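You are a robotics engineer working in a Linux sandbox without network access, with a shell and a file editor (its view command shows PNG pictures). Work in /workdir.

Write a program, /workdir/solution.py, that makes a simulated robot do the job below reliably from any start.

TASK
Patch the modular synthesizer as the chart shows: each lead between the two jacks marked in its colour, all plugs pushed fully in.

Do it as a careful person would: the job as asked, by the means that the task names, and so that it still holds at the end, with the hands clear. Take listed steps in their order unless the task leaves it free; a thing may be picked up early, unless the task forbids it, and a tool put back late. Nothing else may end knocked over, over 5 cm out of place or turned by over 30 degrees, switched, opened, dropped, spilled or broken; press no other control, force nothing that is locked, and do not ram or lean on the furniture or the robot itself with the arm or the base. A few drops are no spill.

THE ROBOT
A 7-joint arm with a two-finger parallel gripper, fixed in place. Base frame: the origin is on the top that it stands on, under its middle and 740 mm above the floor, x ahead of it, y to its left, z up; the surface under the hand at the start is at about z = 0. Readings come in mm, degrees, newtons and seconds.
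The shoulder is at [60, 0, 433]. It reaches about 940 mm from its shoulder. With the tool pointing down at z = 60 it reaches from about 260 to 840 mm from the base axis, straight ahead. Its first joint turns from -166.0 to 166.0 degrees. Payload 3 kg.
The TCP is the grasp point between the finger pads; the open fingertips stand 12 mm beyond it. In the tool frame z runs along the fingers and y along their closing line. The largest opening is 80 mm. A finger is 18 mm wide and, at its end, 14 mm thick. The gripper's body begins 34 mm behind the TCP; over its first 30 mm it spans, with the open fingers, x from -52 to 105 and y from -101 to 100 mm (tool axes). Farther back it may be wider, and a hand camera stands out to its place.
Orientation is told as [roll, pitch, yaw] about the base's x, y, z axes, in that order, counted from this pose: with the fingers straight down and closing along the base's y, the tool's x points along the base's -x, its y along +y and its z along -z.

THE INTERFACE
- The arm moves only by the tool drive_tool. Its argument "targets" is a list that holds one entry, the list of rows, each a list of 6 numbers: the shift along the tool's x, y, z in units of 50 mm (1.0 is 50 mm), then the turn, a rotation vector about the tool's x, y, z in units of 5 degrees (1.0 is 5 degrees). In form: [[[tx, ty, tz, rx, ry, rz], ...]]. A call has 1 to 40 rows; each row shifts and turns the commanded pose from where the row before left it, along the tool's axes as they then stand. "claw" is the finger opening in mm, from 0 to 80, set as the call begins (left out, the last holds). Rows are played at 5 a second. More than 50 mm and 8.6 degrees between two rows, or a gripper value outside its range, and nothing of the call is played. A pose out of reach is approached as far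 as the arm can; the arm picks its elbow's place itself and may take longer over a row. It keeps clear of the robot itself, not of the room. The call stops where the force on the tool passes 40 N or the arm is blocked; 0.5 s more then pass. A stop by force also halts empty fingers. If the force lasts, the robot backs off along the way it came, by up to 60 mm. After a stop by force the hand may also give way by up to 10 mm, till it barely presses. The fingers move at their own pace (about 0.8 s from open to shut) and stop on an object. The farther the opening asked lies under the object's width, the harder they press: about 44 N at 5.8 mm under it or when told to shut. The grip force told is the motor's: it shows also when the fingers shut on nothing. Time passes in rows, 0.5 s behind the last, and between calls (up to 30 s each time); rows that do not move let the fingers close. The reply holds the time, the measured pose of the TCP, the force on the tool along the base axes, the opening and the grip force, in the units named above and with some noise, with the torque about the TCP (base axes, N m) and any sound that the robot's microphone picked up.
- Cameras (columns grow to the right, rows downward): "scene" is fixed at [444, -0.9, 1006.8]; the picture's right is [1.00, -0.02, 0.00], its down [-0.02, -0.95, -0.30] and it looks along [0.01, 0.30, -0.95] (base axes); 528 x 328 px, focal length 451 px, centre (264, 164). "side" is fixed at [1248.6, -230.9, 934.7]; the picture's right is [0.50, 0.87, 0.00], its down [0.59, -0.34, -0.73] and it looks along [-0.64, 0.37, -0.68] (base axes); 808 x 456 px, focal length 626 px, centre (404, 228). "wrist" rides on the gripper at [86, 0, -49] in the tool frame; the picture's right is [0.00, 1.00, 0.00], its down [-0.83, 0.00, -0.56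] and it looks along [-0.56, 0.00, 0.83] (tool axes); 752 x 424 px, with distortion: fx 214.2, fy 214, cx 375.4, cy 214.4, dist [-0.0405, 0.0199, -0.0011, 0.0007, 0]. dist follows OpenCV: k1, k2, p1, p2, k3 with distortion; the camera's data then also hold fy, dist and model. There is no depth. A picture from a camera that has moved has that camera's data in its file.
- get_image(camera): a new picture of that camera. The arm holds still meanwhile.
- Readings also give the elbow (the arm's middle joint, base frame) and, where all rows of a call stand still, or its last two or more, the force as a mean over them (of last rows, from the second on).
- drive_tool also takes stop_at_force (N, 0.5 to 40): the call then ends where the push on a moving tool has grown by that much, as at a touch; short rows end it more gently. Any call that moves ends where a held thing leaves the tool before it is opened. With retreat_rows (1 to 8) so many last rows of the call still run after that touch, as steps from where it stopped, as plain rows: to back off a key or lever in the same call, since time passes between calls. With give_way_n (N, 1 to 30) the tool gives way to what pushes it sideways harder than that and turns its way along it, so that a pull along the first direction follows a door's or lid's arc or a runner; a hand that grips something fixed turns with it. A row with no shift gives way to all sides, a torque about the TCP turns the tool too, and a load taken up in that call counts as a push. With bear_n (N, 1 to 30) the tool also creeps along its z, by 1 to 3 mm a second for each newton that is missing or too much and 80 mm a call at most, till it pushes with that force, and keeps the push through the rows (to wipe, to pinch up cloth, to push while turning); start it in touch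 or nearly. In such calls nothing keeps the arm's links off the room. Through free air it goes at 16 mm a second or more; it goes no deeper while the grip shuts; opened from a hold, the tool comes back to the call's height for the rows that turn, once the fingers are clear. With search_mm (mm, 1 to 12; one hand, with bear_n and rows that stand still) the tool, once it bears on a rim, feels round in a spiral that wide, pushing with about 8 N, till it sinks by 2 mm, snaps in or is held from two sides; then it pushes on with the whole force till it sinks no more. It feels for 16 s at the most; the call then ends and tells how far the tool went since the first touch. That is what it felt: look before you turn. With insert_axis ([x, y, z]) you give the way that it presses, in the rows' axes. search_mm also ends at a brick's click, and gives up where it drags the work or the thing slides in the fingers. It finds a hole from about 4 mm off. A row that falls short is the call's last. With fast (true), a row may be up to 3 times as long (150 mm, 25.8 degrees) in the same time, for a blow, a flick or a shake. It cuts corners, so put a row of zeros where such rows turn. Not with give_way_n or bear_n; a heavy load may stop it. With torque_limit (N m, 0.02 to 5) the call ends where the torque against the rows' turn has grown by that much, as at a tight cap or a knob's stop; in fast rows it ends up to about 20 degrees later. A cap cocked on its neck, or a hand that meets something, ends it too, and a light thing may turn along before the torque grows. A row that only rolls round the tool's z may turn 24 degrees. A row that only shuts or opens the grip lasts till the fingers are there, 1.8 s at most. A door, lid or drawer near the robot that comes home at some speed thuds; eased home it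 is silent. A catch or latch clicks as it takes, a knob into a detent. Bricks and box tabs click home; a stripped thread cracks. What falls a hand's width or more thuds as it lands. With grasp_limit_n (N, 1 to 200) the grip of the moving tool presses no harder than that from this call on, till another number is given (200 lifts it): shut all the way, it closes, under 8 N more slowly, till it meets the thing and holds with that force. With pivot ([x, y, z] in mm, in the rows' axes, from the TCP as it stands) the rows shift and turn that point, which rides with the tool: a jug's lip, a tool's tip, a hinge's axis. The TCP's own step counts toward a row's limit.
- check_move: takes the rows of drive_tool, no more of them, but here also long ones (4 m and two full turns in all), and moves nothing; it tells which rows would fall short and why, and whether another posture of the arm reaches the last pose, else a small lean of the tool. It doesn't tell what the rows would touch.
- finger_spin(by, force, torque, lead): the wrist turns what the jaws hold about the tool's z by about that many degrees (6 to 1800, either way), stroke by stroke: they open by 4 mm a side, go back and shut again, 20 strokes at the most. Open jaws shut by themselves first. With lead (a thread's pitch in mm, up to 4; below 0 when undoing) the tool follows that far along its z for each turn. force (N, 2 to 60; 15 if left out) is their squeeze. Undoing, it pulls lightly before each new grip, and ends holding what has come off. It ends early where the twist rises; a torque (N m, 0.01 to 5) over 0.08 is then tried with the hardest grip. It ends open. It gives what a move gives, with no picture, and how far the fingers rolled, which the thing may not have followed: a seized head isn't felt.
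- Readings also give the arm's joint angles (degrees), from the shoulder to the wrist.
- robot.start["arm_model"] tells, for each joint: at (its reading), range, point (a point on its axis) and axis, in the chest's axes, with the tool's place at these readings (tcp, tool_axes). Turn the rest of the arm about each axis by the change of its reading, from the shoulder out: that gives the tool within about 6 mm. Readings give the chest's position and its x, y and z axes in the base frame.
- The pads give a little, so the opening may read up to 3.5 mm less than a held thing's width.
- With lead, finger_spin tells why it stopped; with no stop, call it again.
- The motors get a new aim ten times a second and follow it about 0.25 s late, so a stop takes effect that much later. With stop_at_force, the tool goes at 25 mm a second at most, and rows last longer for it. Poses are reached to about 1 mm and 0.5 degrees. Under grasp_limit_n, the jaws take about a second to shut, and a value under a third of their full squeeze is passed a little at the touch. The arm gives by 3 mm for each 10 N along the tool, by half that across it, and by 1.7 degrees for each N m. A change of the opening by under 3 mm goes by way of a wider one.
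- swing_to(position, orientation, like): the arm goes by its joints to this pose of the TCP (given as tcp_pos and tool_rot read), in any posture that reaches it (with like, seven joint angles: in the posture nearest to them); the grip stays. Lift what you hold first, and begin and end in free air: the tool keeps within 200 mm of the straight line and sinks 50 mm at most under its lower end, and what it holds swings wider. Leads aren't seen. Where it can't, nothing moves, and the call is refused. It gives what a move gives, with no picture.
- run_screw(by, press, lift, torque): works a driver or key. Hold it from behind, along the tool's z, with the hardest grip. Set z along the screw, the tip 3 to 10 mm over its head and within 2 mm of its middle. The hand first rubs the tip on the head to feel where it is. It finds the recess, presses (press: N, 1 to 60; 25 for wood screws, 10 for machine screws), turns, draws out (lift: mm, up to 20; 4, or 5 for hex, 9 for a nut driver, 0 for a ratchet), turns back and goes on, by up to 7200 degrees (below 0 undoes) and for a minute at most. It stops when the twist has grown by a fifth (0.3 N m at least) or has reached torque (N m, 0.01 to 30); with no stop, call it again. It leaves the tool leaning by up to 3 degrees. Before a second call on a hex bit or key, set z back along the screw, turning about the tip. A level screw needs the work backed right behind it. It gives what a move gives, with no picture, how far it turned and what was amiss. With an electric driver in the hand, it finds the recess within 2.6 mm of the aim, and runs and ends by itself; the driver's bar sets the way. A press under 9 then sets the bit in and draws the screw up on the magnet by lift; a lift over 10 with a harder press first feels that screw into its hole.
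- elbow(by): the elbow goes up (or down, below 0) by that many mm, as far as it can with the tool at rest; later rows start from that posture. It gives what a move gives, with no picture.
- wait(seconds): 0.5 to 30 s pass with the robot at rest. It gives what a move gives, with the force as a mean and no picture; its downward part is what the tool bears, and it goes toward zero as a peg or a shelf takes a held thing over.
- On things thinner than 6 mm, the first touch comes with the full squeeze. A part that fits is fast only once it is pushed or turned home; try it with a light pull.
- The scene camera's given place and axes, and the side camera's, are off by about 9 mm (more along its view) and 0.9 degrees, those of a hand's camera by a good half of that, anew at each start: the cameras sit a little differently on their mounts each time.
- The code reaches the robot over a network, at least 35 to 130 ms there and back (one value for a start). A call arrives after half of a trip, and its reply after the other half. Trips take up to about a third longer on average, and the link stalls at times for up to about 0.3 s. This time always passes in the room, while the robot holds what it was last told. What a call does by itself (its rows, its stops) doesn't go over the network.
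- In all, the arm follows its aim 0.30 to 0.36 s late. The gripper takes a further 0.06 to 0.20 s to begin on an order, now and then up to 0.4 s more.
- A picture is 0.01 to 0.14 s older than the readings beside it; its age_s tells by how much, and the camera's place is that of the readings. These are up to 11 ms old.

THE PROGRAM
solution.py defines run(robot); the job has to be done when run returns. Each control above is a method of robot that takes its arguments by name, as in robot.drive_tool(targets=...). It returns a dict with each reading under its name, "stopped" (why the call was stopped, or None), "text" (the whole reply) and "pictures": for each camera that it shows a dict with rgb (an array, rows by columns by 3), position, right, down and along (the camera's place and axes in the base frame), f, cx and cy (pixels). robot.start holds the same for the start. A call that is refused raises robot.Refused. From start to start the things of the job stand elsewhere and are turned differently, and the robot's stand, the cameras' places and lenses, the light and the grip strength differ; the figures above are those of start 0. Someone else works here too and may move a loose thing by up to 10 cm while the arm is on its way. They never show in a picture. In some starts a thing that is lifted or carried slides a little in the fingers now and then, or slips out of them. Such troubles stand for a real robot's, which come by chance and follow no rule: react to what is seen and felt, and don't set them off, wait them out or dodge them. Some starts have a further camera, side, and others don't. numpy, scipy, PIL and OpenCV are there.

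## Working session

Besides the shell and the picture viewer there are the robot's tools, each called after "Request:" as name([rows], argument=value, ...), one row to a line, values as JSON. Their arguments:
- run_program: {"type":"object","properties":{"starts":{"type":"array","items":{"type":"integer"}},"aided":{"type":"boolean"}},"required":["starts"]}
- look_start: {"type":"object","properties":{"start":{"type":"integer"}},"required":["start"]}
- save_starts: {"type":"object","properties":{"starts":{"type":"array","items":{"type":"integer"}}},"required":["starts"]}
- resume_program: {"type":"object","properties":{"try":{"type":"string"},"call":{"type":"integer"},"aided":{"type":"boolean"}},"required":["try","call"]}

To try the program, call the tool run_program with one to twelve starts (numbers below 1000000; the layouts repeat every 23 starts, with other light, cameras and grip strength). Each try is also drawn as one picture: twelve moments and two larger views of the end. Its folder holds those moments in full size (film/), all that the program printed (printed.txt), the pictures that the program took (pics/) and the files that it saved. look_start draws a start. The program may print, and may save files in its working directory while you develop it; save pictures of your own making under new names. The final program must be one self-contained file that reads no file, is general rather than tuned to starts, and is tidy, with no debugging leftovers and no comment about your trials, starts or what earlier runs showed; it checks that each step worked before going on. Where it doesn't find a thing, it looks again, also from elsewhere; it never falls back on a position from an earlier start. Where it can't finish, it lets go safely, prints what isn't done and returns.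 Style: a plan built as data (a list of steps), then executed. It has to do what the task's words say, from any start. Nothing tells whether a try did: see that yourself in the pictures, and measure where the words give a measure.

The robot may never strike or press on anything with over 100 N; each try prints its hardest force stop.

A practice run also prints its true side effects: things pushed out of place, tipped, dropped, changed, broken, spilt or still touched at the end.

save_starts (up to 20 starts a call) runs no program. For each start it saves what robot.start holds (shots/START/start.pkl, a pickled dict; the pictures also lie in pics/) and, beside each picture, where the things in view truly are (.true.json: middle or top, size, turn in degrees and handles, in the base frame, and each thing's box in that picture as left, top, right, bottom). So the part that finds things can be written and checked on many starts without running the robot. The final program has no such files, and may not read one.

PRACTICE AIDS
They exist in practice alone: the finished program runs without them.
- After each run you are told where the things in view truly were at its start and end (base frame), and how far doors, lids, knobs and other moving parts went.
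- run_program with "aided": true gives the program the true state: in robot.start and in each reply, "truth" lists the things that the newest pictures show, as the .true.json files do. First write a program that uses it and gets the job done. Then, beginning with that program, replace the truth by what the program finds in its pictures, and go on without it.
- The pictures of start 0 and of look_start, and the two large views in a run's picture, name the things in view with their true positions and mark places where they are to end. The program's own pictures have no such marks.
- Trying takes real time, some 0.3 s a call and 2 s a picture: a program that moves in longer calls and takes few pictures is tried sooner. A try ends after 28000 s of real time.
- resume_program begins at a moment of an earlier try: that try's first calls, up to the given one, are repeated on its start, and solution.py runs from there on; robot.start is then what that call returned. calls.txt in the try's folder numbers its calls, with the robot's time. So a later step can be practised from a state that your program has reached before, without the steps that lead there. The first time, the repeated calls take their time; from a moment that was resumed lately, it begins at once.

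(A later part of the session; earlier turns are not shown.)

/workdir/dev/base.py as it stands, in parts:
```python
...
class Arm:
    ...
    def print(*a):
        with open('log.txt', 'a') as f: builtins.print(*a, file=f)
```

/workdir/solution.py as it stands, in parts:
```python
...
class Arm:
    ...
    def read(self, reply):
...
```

Request:
run_program(starts=[412,413,414,415,416,417,418,419,420,421,422,423])

```text
start 412: the program ran to its end; ended at 1024 s after 607 calls; force stops 0; side effects: none; picture: runs/063_start412/film.png
truly, at the start (base frame, mm): yellow patch lead middle [379.0, 258.0, 2.0]; yellow plug middle [316.0, 160.0, 5.0], turned 157.0 degrees; yellow plug middle [353.0, 144.0, 5.0], turned 157.0 degrees; blue patch lead middle [726.0, 247.0, 2.0]; blue plug middle [678.0, 138.0, 5.0], turned 176.0 degrees; blue plug middle [718.0, 135.0, 5.0], turned 176.0 degrees; red patch lead middle [79.0, 392.0, 2.0]; red plug middle [135.0, 289.0, 5.0], turned -142.0 degrees; red plug middle [167.0, 314.0, 5.0], turned -142.0 degrees; green patch lead middle [631.0, 352.0, 2.0]; green plug middle [654.0, 237.0, 5.0], turned -159.0 degrees; green plug middle [691.0, 251.0, 5.0], turned -159.0 degrees; patch chart middle [419.0, 579.0, 133.0], turned -3.0 degrees
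truly, at the end (base frame, mm): yellow patch lead middle [369.0, 265.0, 77.0]; yellow plug middle [316.0, 249.0, 63.0], turned -34.0 degrees; yellow plug middle [386.0, 245.0, 63.0], turned -130.0 degrees; blue patch lead middle [370.0, 268.0, 85.0]; blue plug middle [351.0, 247.0, 63.0], turned 169.0 degrees; blue plug middle [456.0, 241.0, 63.0], turned 43.0 degrees; red patch lead middle [447.0, 199.0, 74.0]; red plug middle [526.0, 237.0, 63.0], turned -180.0 degrees; red plug middle [421.0, 243.0, 64.0], turned 165.0 degrees; green patch lead middle [519.0, 290.0, 94.0]; green plug middle [491.0, 239.0, 63.0], turned -12.0 degrees; green plug middle [561.0, 235.0, 63.0], turned 154.0 degrees; modular synthesizer middle [441.0, 288.0, 34.0], turned -3.0 degrees
All leads are patched.

start 413: the program ran to its end; ended at 960 s after 569 calls; force stops 0; side effects: none; picture: runs/063_start413/film.png
truly, at the start (base frame, mm): yellow patch lead middle [285.0, -36.0, 2.0]; yellow plug middle [253.0, -141.0, 5.0], turned 158.0 degrees; yellow plug middle [290.0, -156.0, 5.0], turned 158.0 degrees; blue patch lead middle [769.0, -196.0, 3.0]; blue plug middle [674.0, -265.0, 5.0], turned 135.0 degrees; blue plug middle [703.0, -293.0, 5.0], turned 132.0 degrees; red patch lead middle [303.0, 232.0, 2.0]; red plug middle [237.0, 135.0, 5.0], turned 155.0 degrees; red plug middle [273.0, 119.0, 5.0], turned 155.0 degrees; green patch lead middle [696.0, -240.0, 2.0]; green plug middle [590.0, -289.0, 5.0], turned 126.0 degrees; green plug middle [612.0, -323.0, 5.0], turned 125.0 degrees; modular synthesizer middle [464.0, -94.0, 34.0], turned -49.0 degrees
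truly, at the end (base frame, mm): yellow patch lead middle [412.0, -3.0, 95.0]; yellow plug middle [349.0, -33.0, 63.0], turned -36.0 degrees; yellow plug middle [395.0, -85.0, 63.0], turned 164.0 degrees; blue patch lead middle [463.0, -56.0, 121.0]; blue plug middle [372.0, -59.0, 63.0], turned 131.0 degrees; blue plug middle [442.0, -138.0, 63.0], turned 175.0 degrees; red patch lead middle [441.0, -120.0, 82.0]; red plug middle [418.0, -111.0, 63.0], turned 127.0 degrees; red plug middle [488.0, -190.0, 63.0], turned -63.0 degrees; green patch lead middle [480.0, -211.0, 65.0]; green plug middle [511.0, -216.0, 63.0], turned -24.0 degrees; green plug middle [465.0, -164.0, 63.0], turned 140.0 degrees
All leads are patched.

start 414: the program ran to its end; ended at 985 s after 579 calls; force stops 0; side effects: none; picture: runs/063_start414/film.png
truly, at the start (base frame, mm): yellow patch lead middle [326.0, 193.0, 2.0]; yellow plug middle [298.0, 80.0, 5.0], turned 176.0 degrees; yellow plug middle [338.0, 77.0, 5.0], turned 176.0 degrees; blue patch lead middle [770.0, 220.0, 2.0]; blue plug middle [723.0, 112.0, 5.0], turned 167.0 degrees; blue plug middle [762.0, 103.0, 5.0], turned 167.0 degrees; red patch lead middle [149.0, 405.0, 2.0]; red plug middle [99.0, 298.0, 5.0], turned 165.0 degrees; red plug middle [138.0, 288.0, 5.0], turned 165.0 degrees; green patch lead middle [595.0, 198.0, 2.0]; green plug middle [580.0, 82.0, 5.0], turned -178.0 degrees; green plug middle [620.0, 83.0, 5.0], turned -178.0 degrees; modular synthesizer middle [441.0, 351.0, 34.0], turned -2.0 degrees; patch chart middle [375.0, 599.0, 133.0], turned -1.0 degrees
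truly, at the end (base frame, mm): yellow patch lead middle [355.0, 291.0, 77.0]; yellow plug middle [361.0, 297.0, 63.0], turned -13.0 degrees; yellow plug middle [293.0, 314.0, 63.0], turned 180.0 degrees; blue patch lead middle [373.0, 278.0, 74.0]; blue plug middle [327.0, 306.0, 63.0], turned -175.0 degrees; blue plug middle [429.0, 280.0, 63.0], turned -77.0 degrees; red patch lead middle [466.0, 323.0, 91.0]; red plug middle [497.0, 263.0, 63.0], turned -58.0 degrees; red plug middle [395.0, 289.0, 63.0], turned 178.0 degrees; green patch lead middle [518.0, 283.0, 97.0]; green plug middle [462.0, 272.0, 63.0], turned 11.0 degrees; green plug middle [530.0, 255.0, 63.0], turned -46.0 degrees; modular synthesizer middle [423.0, 329.0, 34.0], turned -14.0 degrees
All leads are patched.

start 415: the program ran to its end; ended at 947 s after 582 calls; force stops 1, the hardest at 40 N; side effects: none; picture: runs/063_start415/film.png
truly, at the start (base frame, mm): yellow patch lead middle [108.0, 390.0, 4.0]; yellow plug middle [102.0, 273.0, 5.0], turned -175.0 degrees; yellow plug middle [141.0, 279.0, 5.0], turned -170.0 degrees; blue patch lead middle [706.0, 272.0, 2.0]; blue plug middle [665.0, 163.0, 5.0], turned 169.0 degrees; blue plug middle [704.0, 155.0, 5.0], turned 169.0 degrees; red patch lead middle [65.0, 394.0, 2.0]; red plug middle [-1.0, 310.0, 5.0], turned 160.0 degrees; red plug middle [17.0, 278.0, 5.0], turned 151.0 degrees; green patch lead middle [442.0, 226.0, 2.0]; green plug middle [431.0, 109.0, 5.0], turned -176.0 degrees; green plug middle [471.0, 112.0, 5.0], turned -176.0 degrees; patch chart middle [426.0, 553.0, 133.0], turned 3.0 degrees; modular synthesizer middle [360.0, 302.0, 34.0], turned 6.0 degrees
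truly, at the end (base frame, mm): yellow patch lead middle [279.0, 314.0, 82.0]; yellow plug middle [241.0, 243.0, 63.0], turned -173.0 degrees; yellow plug middle [311.0, 249.0, 63.0], turned -130.0 degrees; blue patch lead middle [311.0, 312.0, 94.0]; blue plug middle [276.0, 246.0, 63.0], turned -175.0 degrees; blue plug middle [381.0, 255.0, 63.0], turned 24.0 degrees; red patch lead middle [359.0, 276.0, 90.0]; red plug middle [346.0, 252.0, 63.0], turned 175.0 degrees; red plug middle [450.0, 262.0, 63.0], turned 28.0 degrees; green patch lead middle [443.0, 240.0, 77.0]; green plug middle [485.0, 265.0, 63.0], turned 66.0 degrees; green plug middle [415.0, 259.0, 63.0], turned 11.0 degrees
All leads are patched.

start 416: the program ran to its end; ended at 954 s after 580 calls; force stops 0; side effects: none; picture: runs/063_start416/film.png
truly, at the start (base frame, mm): yellow patch lead middle [370.0, 196.0, 2.0]; yellow plug middle [299.0, 103.0, 5.0], turned 152.0 degrees; yellow plug middle [334.0, 84.0, 5.0], turned 152.0 degrees; blue patch lead middle [699.0, 259.0, 4.0]; blue plug middle [732.0, 146.0, 5.0], turned -152.0 degrees; blue plug middle [769.0, 165.0, 5.0], turned -155.0 degrees; red patch lead middle [114.0, 393.0, 2.0]; red plug middle [73.0, 283.0, 5.0], turned 169.0 degrees; red plug middle [113.0, 276.0, 5.0], turned 169.0 degrees; green patch lead middle [701.0, 234.0, 4.0]; green plug middle [620.0, 145.0, 5.0], turned 142.0 degrees; green plug middle [662.0, 126.0, 5.0], turned 147.0 degrees; modular synthesizer middle [450.0, 282.0, 34.0], turned -6.0 degrees
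truly, at the end (base frame, mm): yellow patch lead middle [359.0, 283.0, 80.0]; yellow plug middle [393.0, 238.0, 63.0], turned -173.0 degrees; yellow plug middle [323.0, 244.0, 63.0], turned -149.0 degrees; blue patch lead middle [439.0, 296.0, 79.0]; blue plug middle [463.0, 232.0, 63.0], turned -17.0 degrees; blue plug middle [358.0, 241.0, 63.0], turned 119.0 degrees; red patch lead middle [488.0, 191.0, 118.0]; red plug middle [428.0, 235.0, 64.0], turned 175.0 degrees; red plug middle [533.0, 226.0, 63.0], turned -44.0 degrees; green patch lead middle [490.0, 206.0, 66.0]; green plug middle [567.0, 223.0, 63.0], turned -124.0 degrees; green plug middle [498.0, 229.0, 63.0], turned -175.0 degrees; modular synthesizer middle [449.0, 279.0, 34.0], turned -5.0 degrees
All leads are patched.

start 417: the program ran to its end; ended at 1120 s after 656 calls; force stops 0; side effects: none; picture: runs/063_start417/film.png
truly, at the start (base frame, mm): yellow patch lead middle [287.0, -69.0, 2.0]; yellow plug middle [172.0, -46.0, 5.0], turned 88.0 degrees; yellow plug middle [171.0, -86.0, 5.0], turned 88.0 degrees; blue patch lead middle [161.0, -527.0, 2.0]; blue plug middle [52.0, -571.0, 5.0], turned 121.0 degrees; blue plug middle [73.0, -605.0, 5.0], turned 122.0 degrees; red patch lead middle [307.0, 36.0, 2.0]; red plug middle [197.0, -6.0, 5.0], turned 102.0 degrees; green patch lead middle [251.0, -456.0, 3.0]; green plug middle [138.0, -494.0, 5.0], turned 115.0 degrees; green plug middle [165.0, -535.0, 5.0], turned 124.0 degrees; patch chart middle [506.0, -235.0, 133.0], turned -96.0 degrees; modular synthesizer middle [266.0, -295.0, 34.0], turned -81.0 degrees
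truly, at the end (base frame, mm): yellow patch lead middle [258.0, -223.0, 94.0]; yellow plug middle [213.0, -251.0, 63.0], turned 71.0 degrees; blue patch lead middle [279.0, -266.0, 90.0]; blue plug middle [225.0, -320.0, 63.0], turned -40.0 degrees; blue plug middle [207.0, -217.0, 63.0], turned 106.0 degrees; red patch lead middle [280.0, -299.0, 100.0]; red plug middle [219.0, -286.0, 63.0], turned 101.0 degrees; red plug middle [237.0, -389.0, 63.0], turned -130.0 degrees; green patch lead middle [261.0, -365.0, 89.0]; green plug middle [231.0, -355.0, 63.0], turned -178.0 degrees; green plug middle [243.0, -424.0, 63.0], turned 129.0 degrees
Setback with the yellow lead: there is no clear way to a pose.
All leads are patched.

start 418: the program ran to its end; ended at 976 s after 591 calls; force stops 0; side effects: none; picture: runs/063_start418/film.png
truly, at the start (base frame, mm): yellow patch lead middle [263.0, 262.0, 2.0]; yellow plug middle [237.0, 153.0, 5.0], turned 164.0 degrees; yellow plug middle [276.0, 142.0, 5.0], turned 164.0 degrees; blue patch lead middle [697.0, 213.0, 4.0]; blue plug middle [748.0, 106.0, 5.0], turned -144.0 degrees; blue plug middle [780.0, 131.0, 5.0], turned -147.0 degrees; red patch lead middle [135.0, 387.0, 2.0]; red plug middle [146.0, 270.0, 5.0], turned -165.0 degrees; red plug middle [184.0, 280.0, 5.0], turned -165.0 degrees; green patch lead middle [717.0, 209.0, 5.0]; green plug middle [632.0, 134.0, 5.0], turned 149.0 degrees; green plug middle [658.0, 105.0, 5.0], turned 148.0 degrees; patch chart middle [367.0, 564.0, 133.0], turned -9.0 degrees; modular synthesizer middle [441.0, 275.0, 34.0], turned -1.0 degrees
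truly, at the end (base frame, mm): yellow patch lead middle [351.0, 268.0, 86.0]; yellow plug middle [317.0, 231.0, 63.0], turned 174.0 degrees; yellow plug middle [388.0, 230.0, 63.0], turned -138.0 degrees; blue patch lead middle [371.0, 244.0, 83.0]; blue plug middle [353.0, 231.0, 63.0], turned -177.0 degrees; blue plug middle [458.0, 229.0, 63.0], turned -176.0 degrees; red patch lead middle [462.0, 240.0, 91.0]; red plug middle [528.0, 228.0, 63.0], turned 24.0 degrees; red plug middle [423.0, 230.0, 63.0], turned 177.0 degrees; green patch lead middle [516.0, 213.0, 69.0]; green plug middle [493.0, 229.0, 63.0], turned 168.0 degrees; green plug middle [563.0, 228.0, 63.0], turned -157.0 degrees; modular synthesizer middle [441.0, 275.0, 34.0], turned -1.0 degrees
All leads are patched.

start 419: the program ran to its end; ended at 1435 s after 891 calls; force stops 0; side effects: none; picture: runs/063_start419/film.png
truly, at the start (base frame, mm): yellow patch lead middle [331.0, 238.0, 2.0]; yellow plug middle [261.0, 144.0, 5.0], turned 153.0 degrees; yellow plug middle [297.0, 126.0, 5.0], turned 153.0 degrees; blue patch lead middle [741.0, 242.0, 2.0]; blue plug middle [753.0, 125.0, 5.0], turned -165.0 degrees; blue plug middle [791.0, 135.0, 5.0], turned -165.0 degrees; red patch lead middle [165.0, 340.0, 2.0]; red plug middle [122.0, 231.0, 5.0], turned 168.0 degrees; red plug middle [161.0, 222.0, 5.0], turned 168.0 degrees; green patch lead middle [619.0, 217.0, 2.0]; green plug middle [597.0, 100.0, 5.0], turned -162.0 degrees; green plug middle [635.0, 112.0, 5.0], turned -162.0 degrees; modular synthesizer middle [444.0, 323.0, 34.0], turned 11.0 degrees; patch chart middle [483.0, 564.0, 133.0], turned -3.0 degrees
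truly, at the end (base frame, mm): yellow patch lead middle [380.0, 301.0, 82.0]; yellow plug middle [395.0, 274.0, 63.0], turned 127.0 degrees; yellow plug middle [326.0, 263.0, 63.0], turned -159.0 degrees; blue patch lead middle [380.0, 288.0, 96.0]; blue plug middle [360.0, 269.0, 63.0], turned -172.0 degrees; blue plug middle [464.0, 285.0, 63.0], turned 31.0 degrees; red patch lead middle [439.0, 276.0, 79.0]; red plug middle [533.0, 295.0, 63.0], turned 163.0 degrees; red plug middle [430.0, 279.0, 63.0], turned 20.0 degrees; green patch lead middle [579.0, 330.0, 69.0]; green plug middle [499.0, 290.0, 63.0], turned -178.0 degrees; green plug middle [568.0, 300.0, 63.0], turned 178.0 degrees; modular synthesizer middle [440.0, 327.0, 34.0], turned 9.0 degrees
Setback with the green lead: the tip did not find the hole.
Setback with the red lead: the plug cannot be picked up as it lies.
Setback with the red lead: the tip did not find the hole.
All leads are patched.

start 420: the program ran to its end; ended at 1019 s after 573 calls; force stops 0; side effects: none; picture: runs/063_start420/film.png
truly, at the start (base frame, mm): yellow patch lead middle [196.0, 437.0, 2.0]; yellow plug middle [183.0, 321.0, 5.0], turned -177.0 degrees; yellow plug middle [223.0, 323.0, 5.0], turned -177.0 degrees; blue patch lead middle [600.0, 200.0, 2.0]; blue plug middle [617.0, 84.0, 5.0], turned -162.0 degrees; blue plug middle [655.0, 97.0, 5.0], turned -162.0 degrees; red patch lead middle [174.0, 201.0, 2.0]; red plug middle [208.0, 89.0, 5.0], turned -153.0 degrees; red plug middle [244.0, 107.0, 5.0], turned -153.0 degrees; green patch lead middle [656.0, 305.0, 2.0]; green plug middle [664.0, 188.0, 5.0], turned -167.0 degrees; green plug middle [703.0,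 197.0, 5.0], turned -167.0 degrees; modular synthesizer middle [452.0, 290.0, 34.0], turned 1.0 degrees; patch chart middle [520.0, 530.0, 133.0], turned 3.0 degrees
truly, at the end (base frame, mm): yellow patch lead middle [365.0, 309.0, 125.0]; yellow plug middle [400.0, 245.0, 63.0], turned 132.0 degrees; yellow plug middle [330.0, 244.0, 63.0], turned -178.0 degrees; blue patch lead middle [445.0, 289.0, 85.0]; blue plug middle [470.0, 245.0, 63.0], turned 36.0 degrees; blue plug middle [365.0, 244.0, 63.0], turned 175.0 degrees; red patch lead middle [492.0, 218.0, 61.0]; red plug middle [435.0, 245.0, 63.0], turned -6.0 degrees; red plug middle [540.0, 246.0, 63.0], turned -3.0 degrees; green patch lead middle [552.0, 234.0, 70.0]; green plug middle [575.0, 246.0, 63.0], turned 40.0 degrees; green plug middle [505.0, 245.0, 63.0], turned 177.0 degrees; modular synthesizer middle [452.0, 291.0, 34.0], turned 1.0 degrees
All leads are patched.

start 421: the program ran to its end; ended at 974 s after 581 calls; force stops 0; side effects: none; picture: runs/063_start421/film.png
truly, at the start (base frame, mm): yellow patch lead middle [266.0, 115.0, 2.0]; yellow plug middle [208.0, 13.0, 5.0], turned 160.0 degrees; yellow plug middle [246.0, 0.0, 5.0], turned 160.0 degrees; blue patch lead middle [515.0, -320.0, 2.0]; blue plug middle [398.0, -334.0, 5.0], turned 106.0 degrees; blue plug middle [409.0, -372.0, 5.0], turned 106.0 degrees; red patch lead middle [351.0, 214.0, 3.0]; red plug middle [236.0, 187.0, 5.0], turned 114.0 degrees; red plug middle [259.0, 139.0, 6.0], turned 118.0 degrees; green patch lead middle [479.0, -142.0, 2.0]; green plug middle [392.0, -221.0, 5.0], turned 142.0 degrees; green plug middle [424.0, -245.0, 5.0], turned 142.0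 degrees; modular synthesizer middle [461.0, -47.0, 34.0], turned -46.0 degrees; patch chart middle [685.0, 29.0, 133.0], turned -51.0 degrees
truly, at the end (base frame, mm): yellow patch lead middle [428.0, 20.0, 100.0]; yellow plug middle [391.0, -41.0, 63.0], turned -66.0 degrees; yellow plug middle [342.0, 9.0, 63.0], turned 9.0 degrees; blue patch lead middle [404.0, -85.0, 63.0]; blue plug middle [367.0, -16.0, 63.0], turned 133.0 degrees; blue plug middle [440.0, -91.0, 63.0], turned -179.0 degrees; red patch lead middle [507.0, -88.0, 94.0]; red plug middle [416.0, -66.0, 63.0], turned 135.0 degrees; red plug middle [488.0, -141.0, 63.0], turned 174.0 degrees; green patch lead middle [448.0, -148.0, 50.0]; green plug middle [464.0, -116.0, 63.0], turned -19.0 degrees; green plug middle [513.0, -166.0, 63.0], turned -112.0 degrees
All leads are patched.

start 422: the program ran to its end; ended at 1154 s after 702 calls; force stops 1, the hardest at 40 N; side effects: none; picture: runs/063_start422/film.png
truly, at the start (base frame, mm): yellow patch lead middle [319.0, 217.0, 2.0]; yellow plug middle [284.0, 105.0, 5.0], turned 172.0 degrees; yellow plug middle [323.0, 100.0, 5.0], turned 172.0 degrees; blue patch lead middle [650.0, 196.0, 2.0]; blue plug middle [694.0, 87.0, 5.0], turned -148.0 degrees; blue plug middle [728.0, 108.0, 5.0], turned -148.0 degrees; red patch lead middle [154.0, 377.0, 2.0]; red plug middle [154.0, 273.0, 5.0], turned -165.0 degrees; red plug middle [192.0, 283.0, 5.0], turned -165.0 degrees; green patch lead middle [631.0, 326.0, 3.0]; green plug middle [650.0, 209.0, 5.0], turned -163.0 degrees; green plug middle [694.0, 228.0, 5.0], turned -157.0 degrees; patch chart middle [319.0, 528.0, 133.0], turned 1.0 degrees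; modular synthesizer middle [450.0, 259.0, 34.0], turned -9.0 degrees
truly, at the end (base frame, mm): yellow patch lead middle [410.0, 203.0, 77.0]; yellow plug middle [403.0, 198.0, 63.0], turned 89.0 degrees; yellow plug middle [333.0, 200.0, 63.0], turned 135.0 degrees; blue patch lead middle [397.0, 243.0, 90.0]; blue plug middle [474.0, 196.0, 63.0], turned -74.0 degrees; blue plug middle [368.0, 199.0, 63.0], turned 105.0 degrees; red patch lead middle [490.0, 186.0, 76.0]; red plug middle [544.0, 194.0, 63.0], turned 74.0 degrees; red plug middle [438.0, 197.0, 63.0], turned 179.0 degrees; green patch lead middle [507.0, 246.0, 102.0]; green plug middle [578.0, 193.0, 63.0], turned -156.0 degrees; green plug middle [508.0, 195.0, 63.0], turned -174.0 degrees; modular synthesizer middle [457.0, 243.0, 34.0], turned -2.0 degrees
All leads are patched.

start 423: the program ran to its end; ended at 1300 s after 786 calls; force stops 0; side effects: none; picture: runs/063_start423/film.png
truly, at the start (base frame, mm): yellow patch lead middle [216.0, 322.0, 2.0]; yellow plug middle [194.0, 207.0, 5.0], turned 179.0 degrees; yellow plug middle [234.0, 206.0, 5.0], turned 179.0 degrees; blue patch lead middle [624.0, 234.0, 2.0]; blue plug middle [652.0, 120.0, 5.0], turned -156.0 degrees; blue plug middle [689.0, 136.0, 5.0], turned -156.0 degrees; red patch lead middle [100.0, 381.0, 2.0]; red plug middle [108.0, 264.0, 5.0], turned -166.0 degrees; red plug middle [147.0, 273.0, 5.0], turned -166.0 degrees; green patch lead middle [618.0, 237.0, 5.0]; green plug middle [536.0, 150.0, 5.0], turned 165.0 degrees; green plug middle [575.0, 140.0, 5.0], turned 165.0 degrees; modular synthesizer middle [433.0, 293.0, 34.0], turned -1.0 degrees
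truly, at the end (base frame, mm): yellow patch lead middle [334.0, 219.0, 86.0]; yellow plug middle [380.0, 249.0, 63.0], turned 69.0 degrees; yellow plug middle [310.0, 251.0, 63.0], turned -2.0 degrees; blue patch lead middle [390.0, 243.0, 81.0]; blue plug middle [345.0, 250.0, 63.0], turned -101.0 degrees; blue plug middle [450.0, 247.0, 63.0], turned -19.0 degrees; red patch lead middle [469.0, 206.0, 158.0]; red plug middle [415.0, 248.0, 65.0], turned 173.0 degrees; red plug middle [520.0, 245.0, 63.0], turned 124.0 degrees; green patch lead middle [528.0, 288.0, 83.0]; green plug middle [485.0, 246.0, 63.0], turned -9.0 degrees; green plug middle [555.0, 244.0, 63.0], turned 163.0 degrees; modular synthesizer middle [433.0, 293.0, 34.0], turned -1.0 degrees
Setback with the yellow lead: the plug has slid from between the fingers.
Setback with the red lead: the plug is no longer where it was.
Setback with the red lead: the hand met something above the lead.
Setback with the red lead: the hand was stopped on its way (stopped in row 1: the force on the tool changed by as much as was asked; the commanded pose now lies on the row's line, as far along as the tool got).
All leads are patched.
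```

```bash
cd /workdir && cmp solution.py old/final15.py && echo same && python -c "import ast;ast.parse(open('solution.py').read());print('parses')" && wc -l solution.py && grep -nE "open\(|imwrite|\.save\(|pickle|truth" solution.py; ls runs/063_start417 runs/063_start417/film; ls runs/063_start417/pics | tail -8; cat runs/063_start417/printed.txt | tail -20
```

```text
same
parses
2220 solution.py
1124:    def is_open(self, grasp, litter=6, further=()):
1146:                if self.is_open(grasp):
1158:                if self.is_open(grasp, litter):
1614:            if hand.is_open(start, 35, [start.pose.shifted(distance * way) for distance in (25, 50, 75, 100)]):
1635:        if hand.is_open(start, np.inf, poses) and hand.can_reach(0, *start.approach, *poses, last, height=150):
runs/063_start417:
calls.txt
film
film.png
pics
printed.txt
solution.py

runs/063_start417/film:
00_0s.png
01_41s.png
02_88s.png
03_114s.png
04_167s.png
05_245s.png
06_360s.png
07_503s.png
08_696s.png
09_818s.png
10_962s.png
11_1120s.png
699_wrist.json
699_wrist.png
702_wrist.json
702_wrist.png
705_wrist.json
705_wrist.png
708_wrist.json
708_wrist.png
Setback with the yellow lead: there is no clear way to a pose.
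All leads are patched.
```

View /workdir/runs/063_start417/film.png

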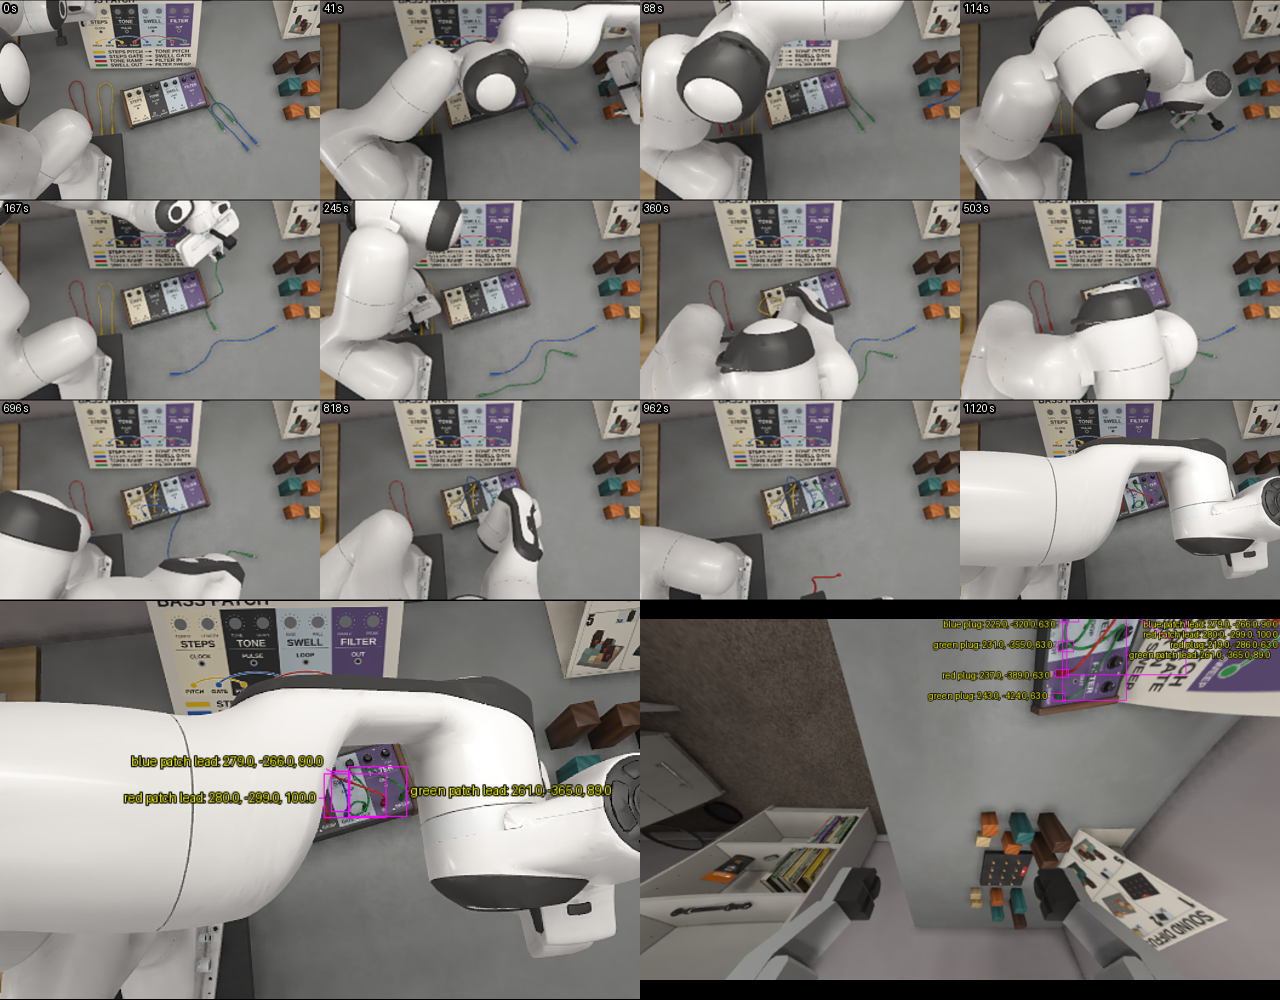

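```bash
cd /workdir && ls runs/063_start417/pics/*.png | tail -8 && python - <<'E'
import glob, cv2, numpy as np
fs=sorted(glob.glob('runs/063_start417/pics/*_wrist.png'))[-4:]
ims=[cv2.imread(f) for f in fs]
cv2.imwrite('/tmp/last417.png', np.vstack([np.hstack(ims[:2]),np.hstack(ims[2:])]))
E
cat runs/063_start417/pics/699_wrist.json
```

```text
runs/063_start417/pics/683_wrist.png
runs/063_start417/pics/686_wrist.png
runs/063_start417/pics/693_wrist.png
runs/063_start417/pics/696_wrist.png
runs/063_start417/pics/699_wrist.png
runs/063_start417/pics/702_wrist.png
runs/063_start417/pics/705_wrist.png
runs/063_start417/pics/708_wrist.png
{"position": [83.5, -445.6, 175.2], "right": [-0.4905, 0.8714, -0.0038], "down": [0.4835, 0.2757, 0.8308], "along": [0.7251, 0.4056, -0.5565], "f": 214.2, "cx": 375.4, "cy": 214.4, "fy": 214.0, "dist": [-0.0405, 0.0199, -0.0011, 0.0007, 0], "model": "radial", "age_s": 0.026}
```

View /tmp/last417.png

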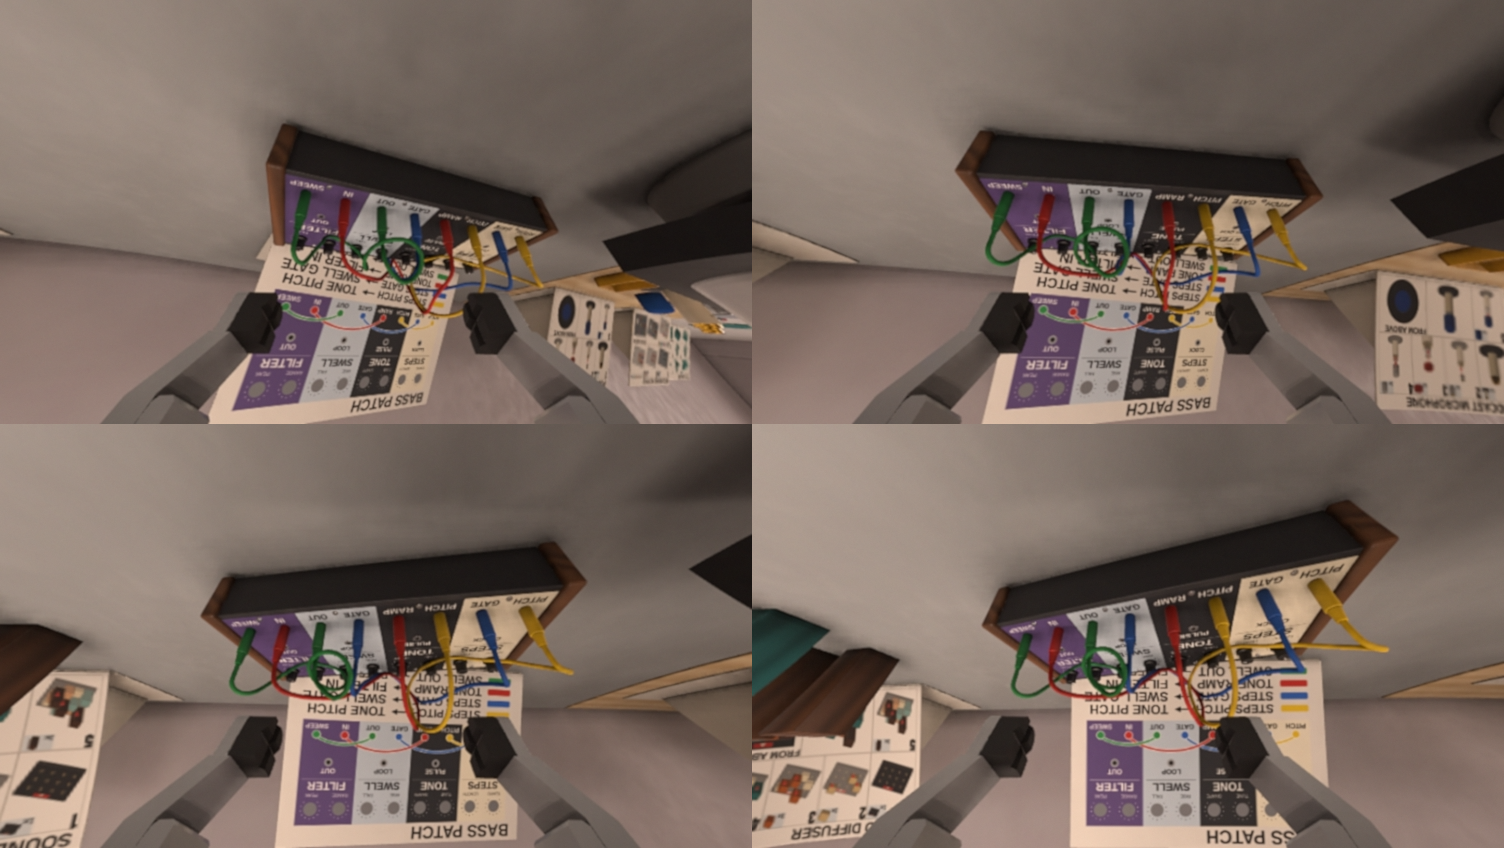

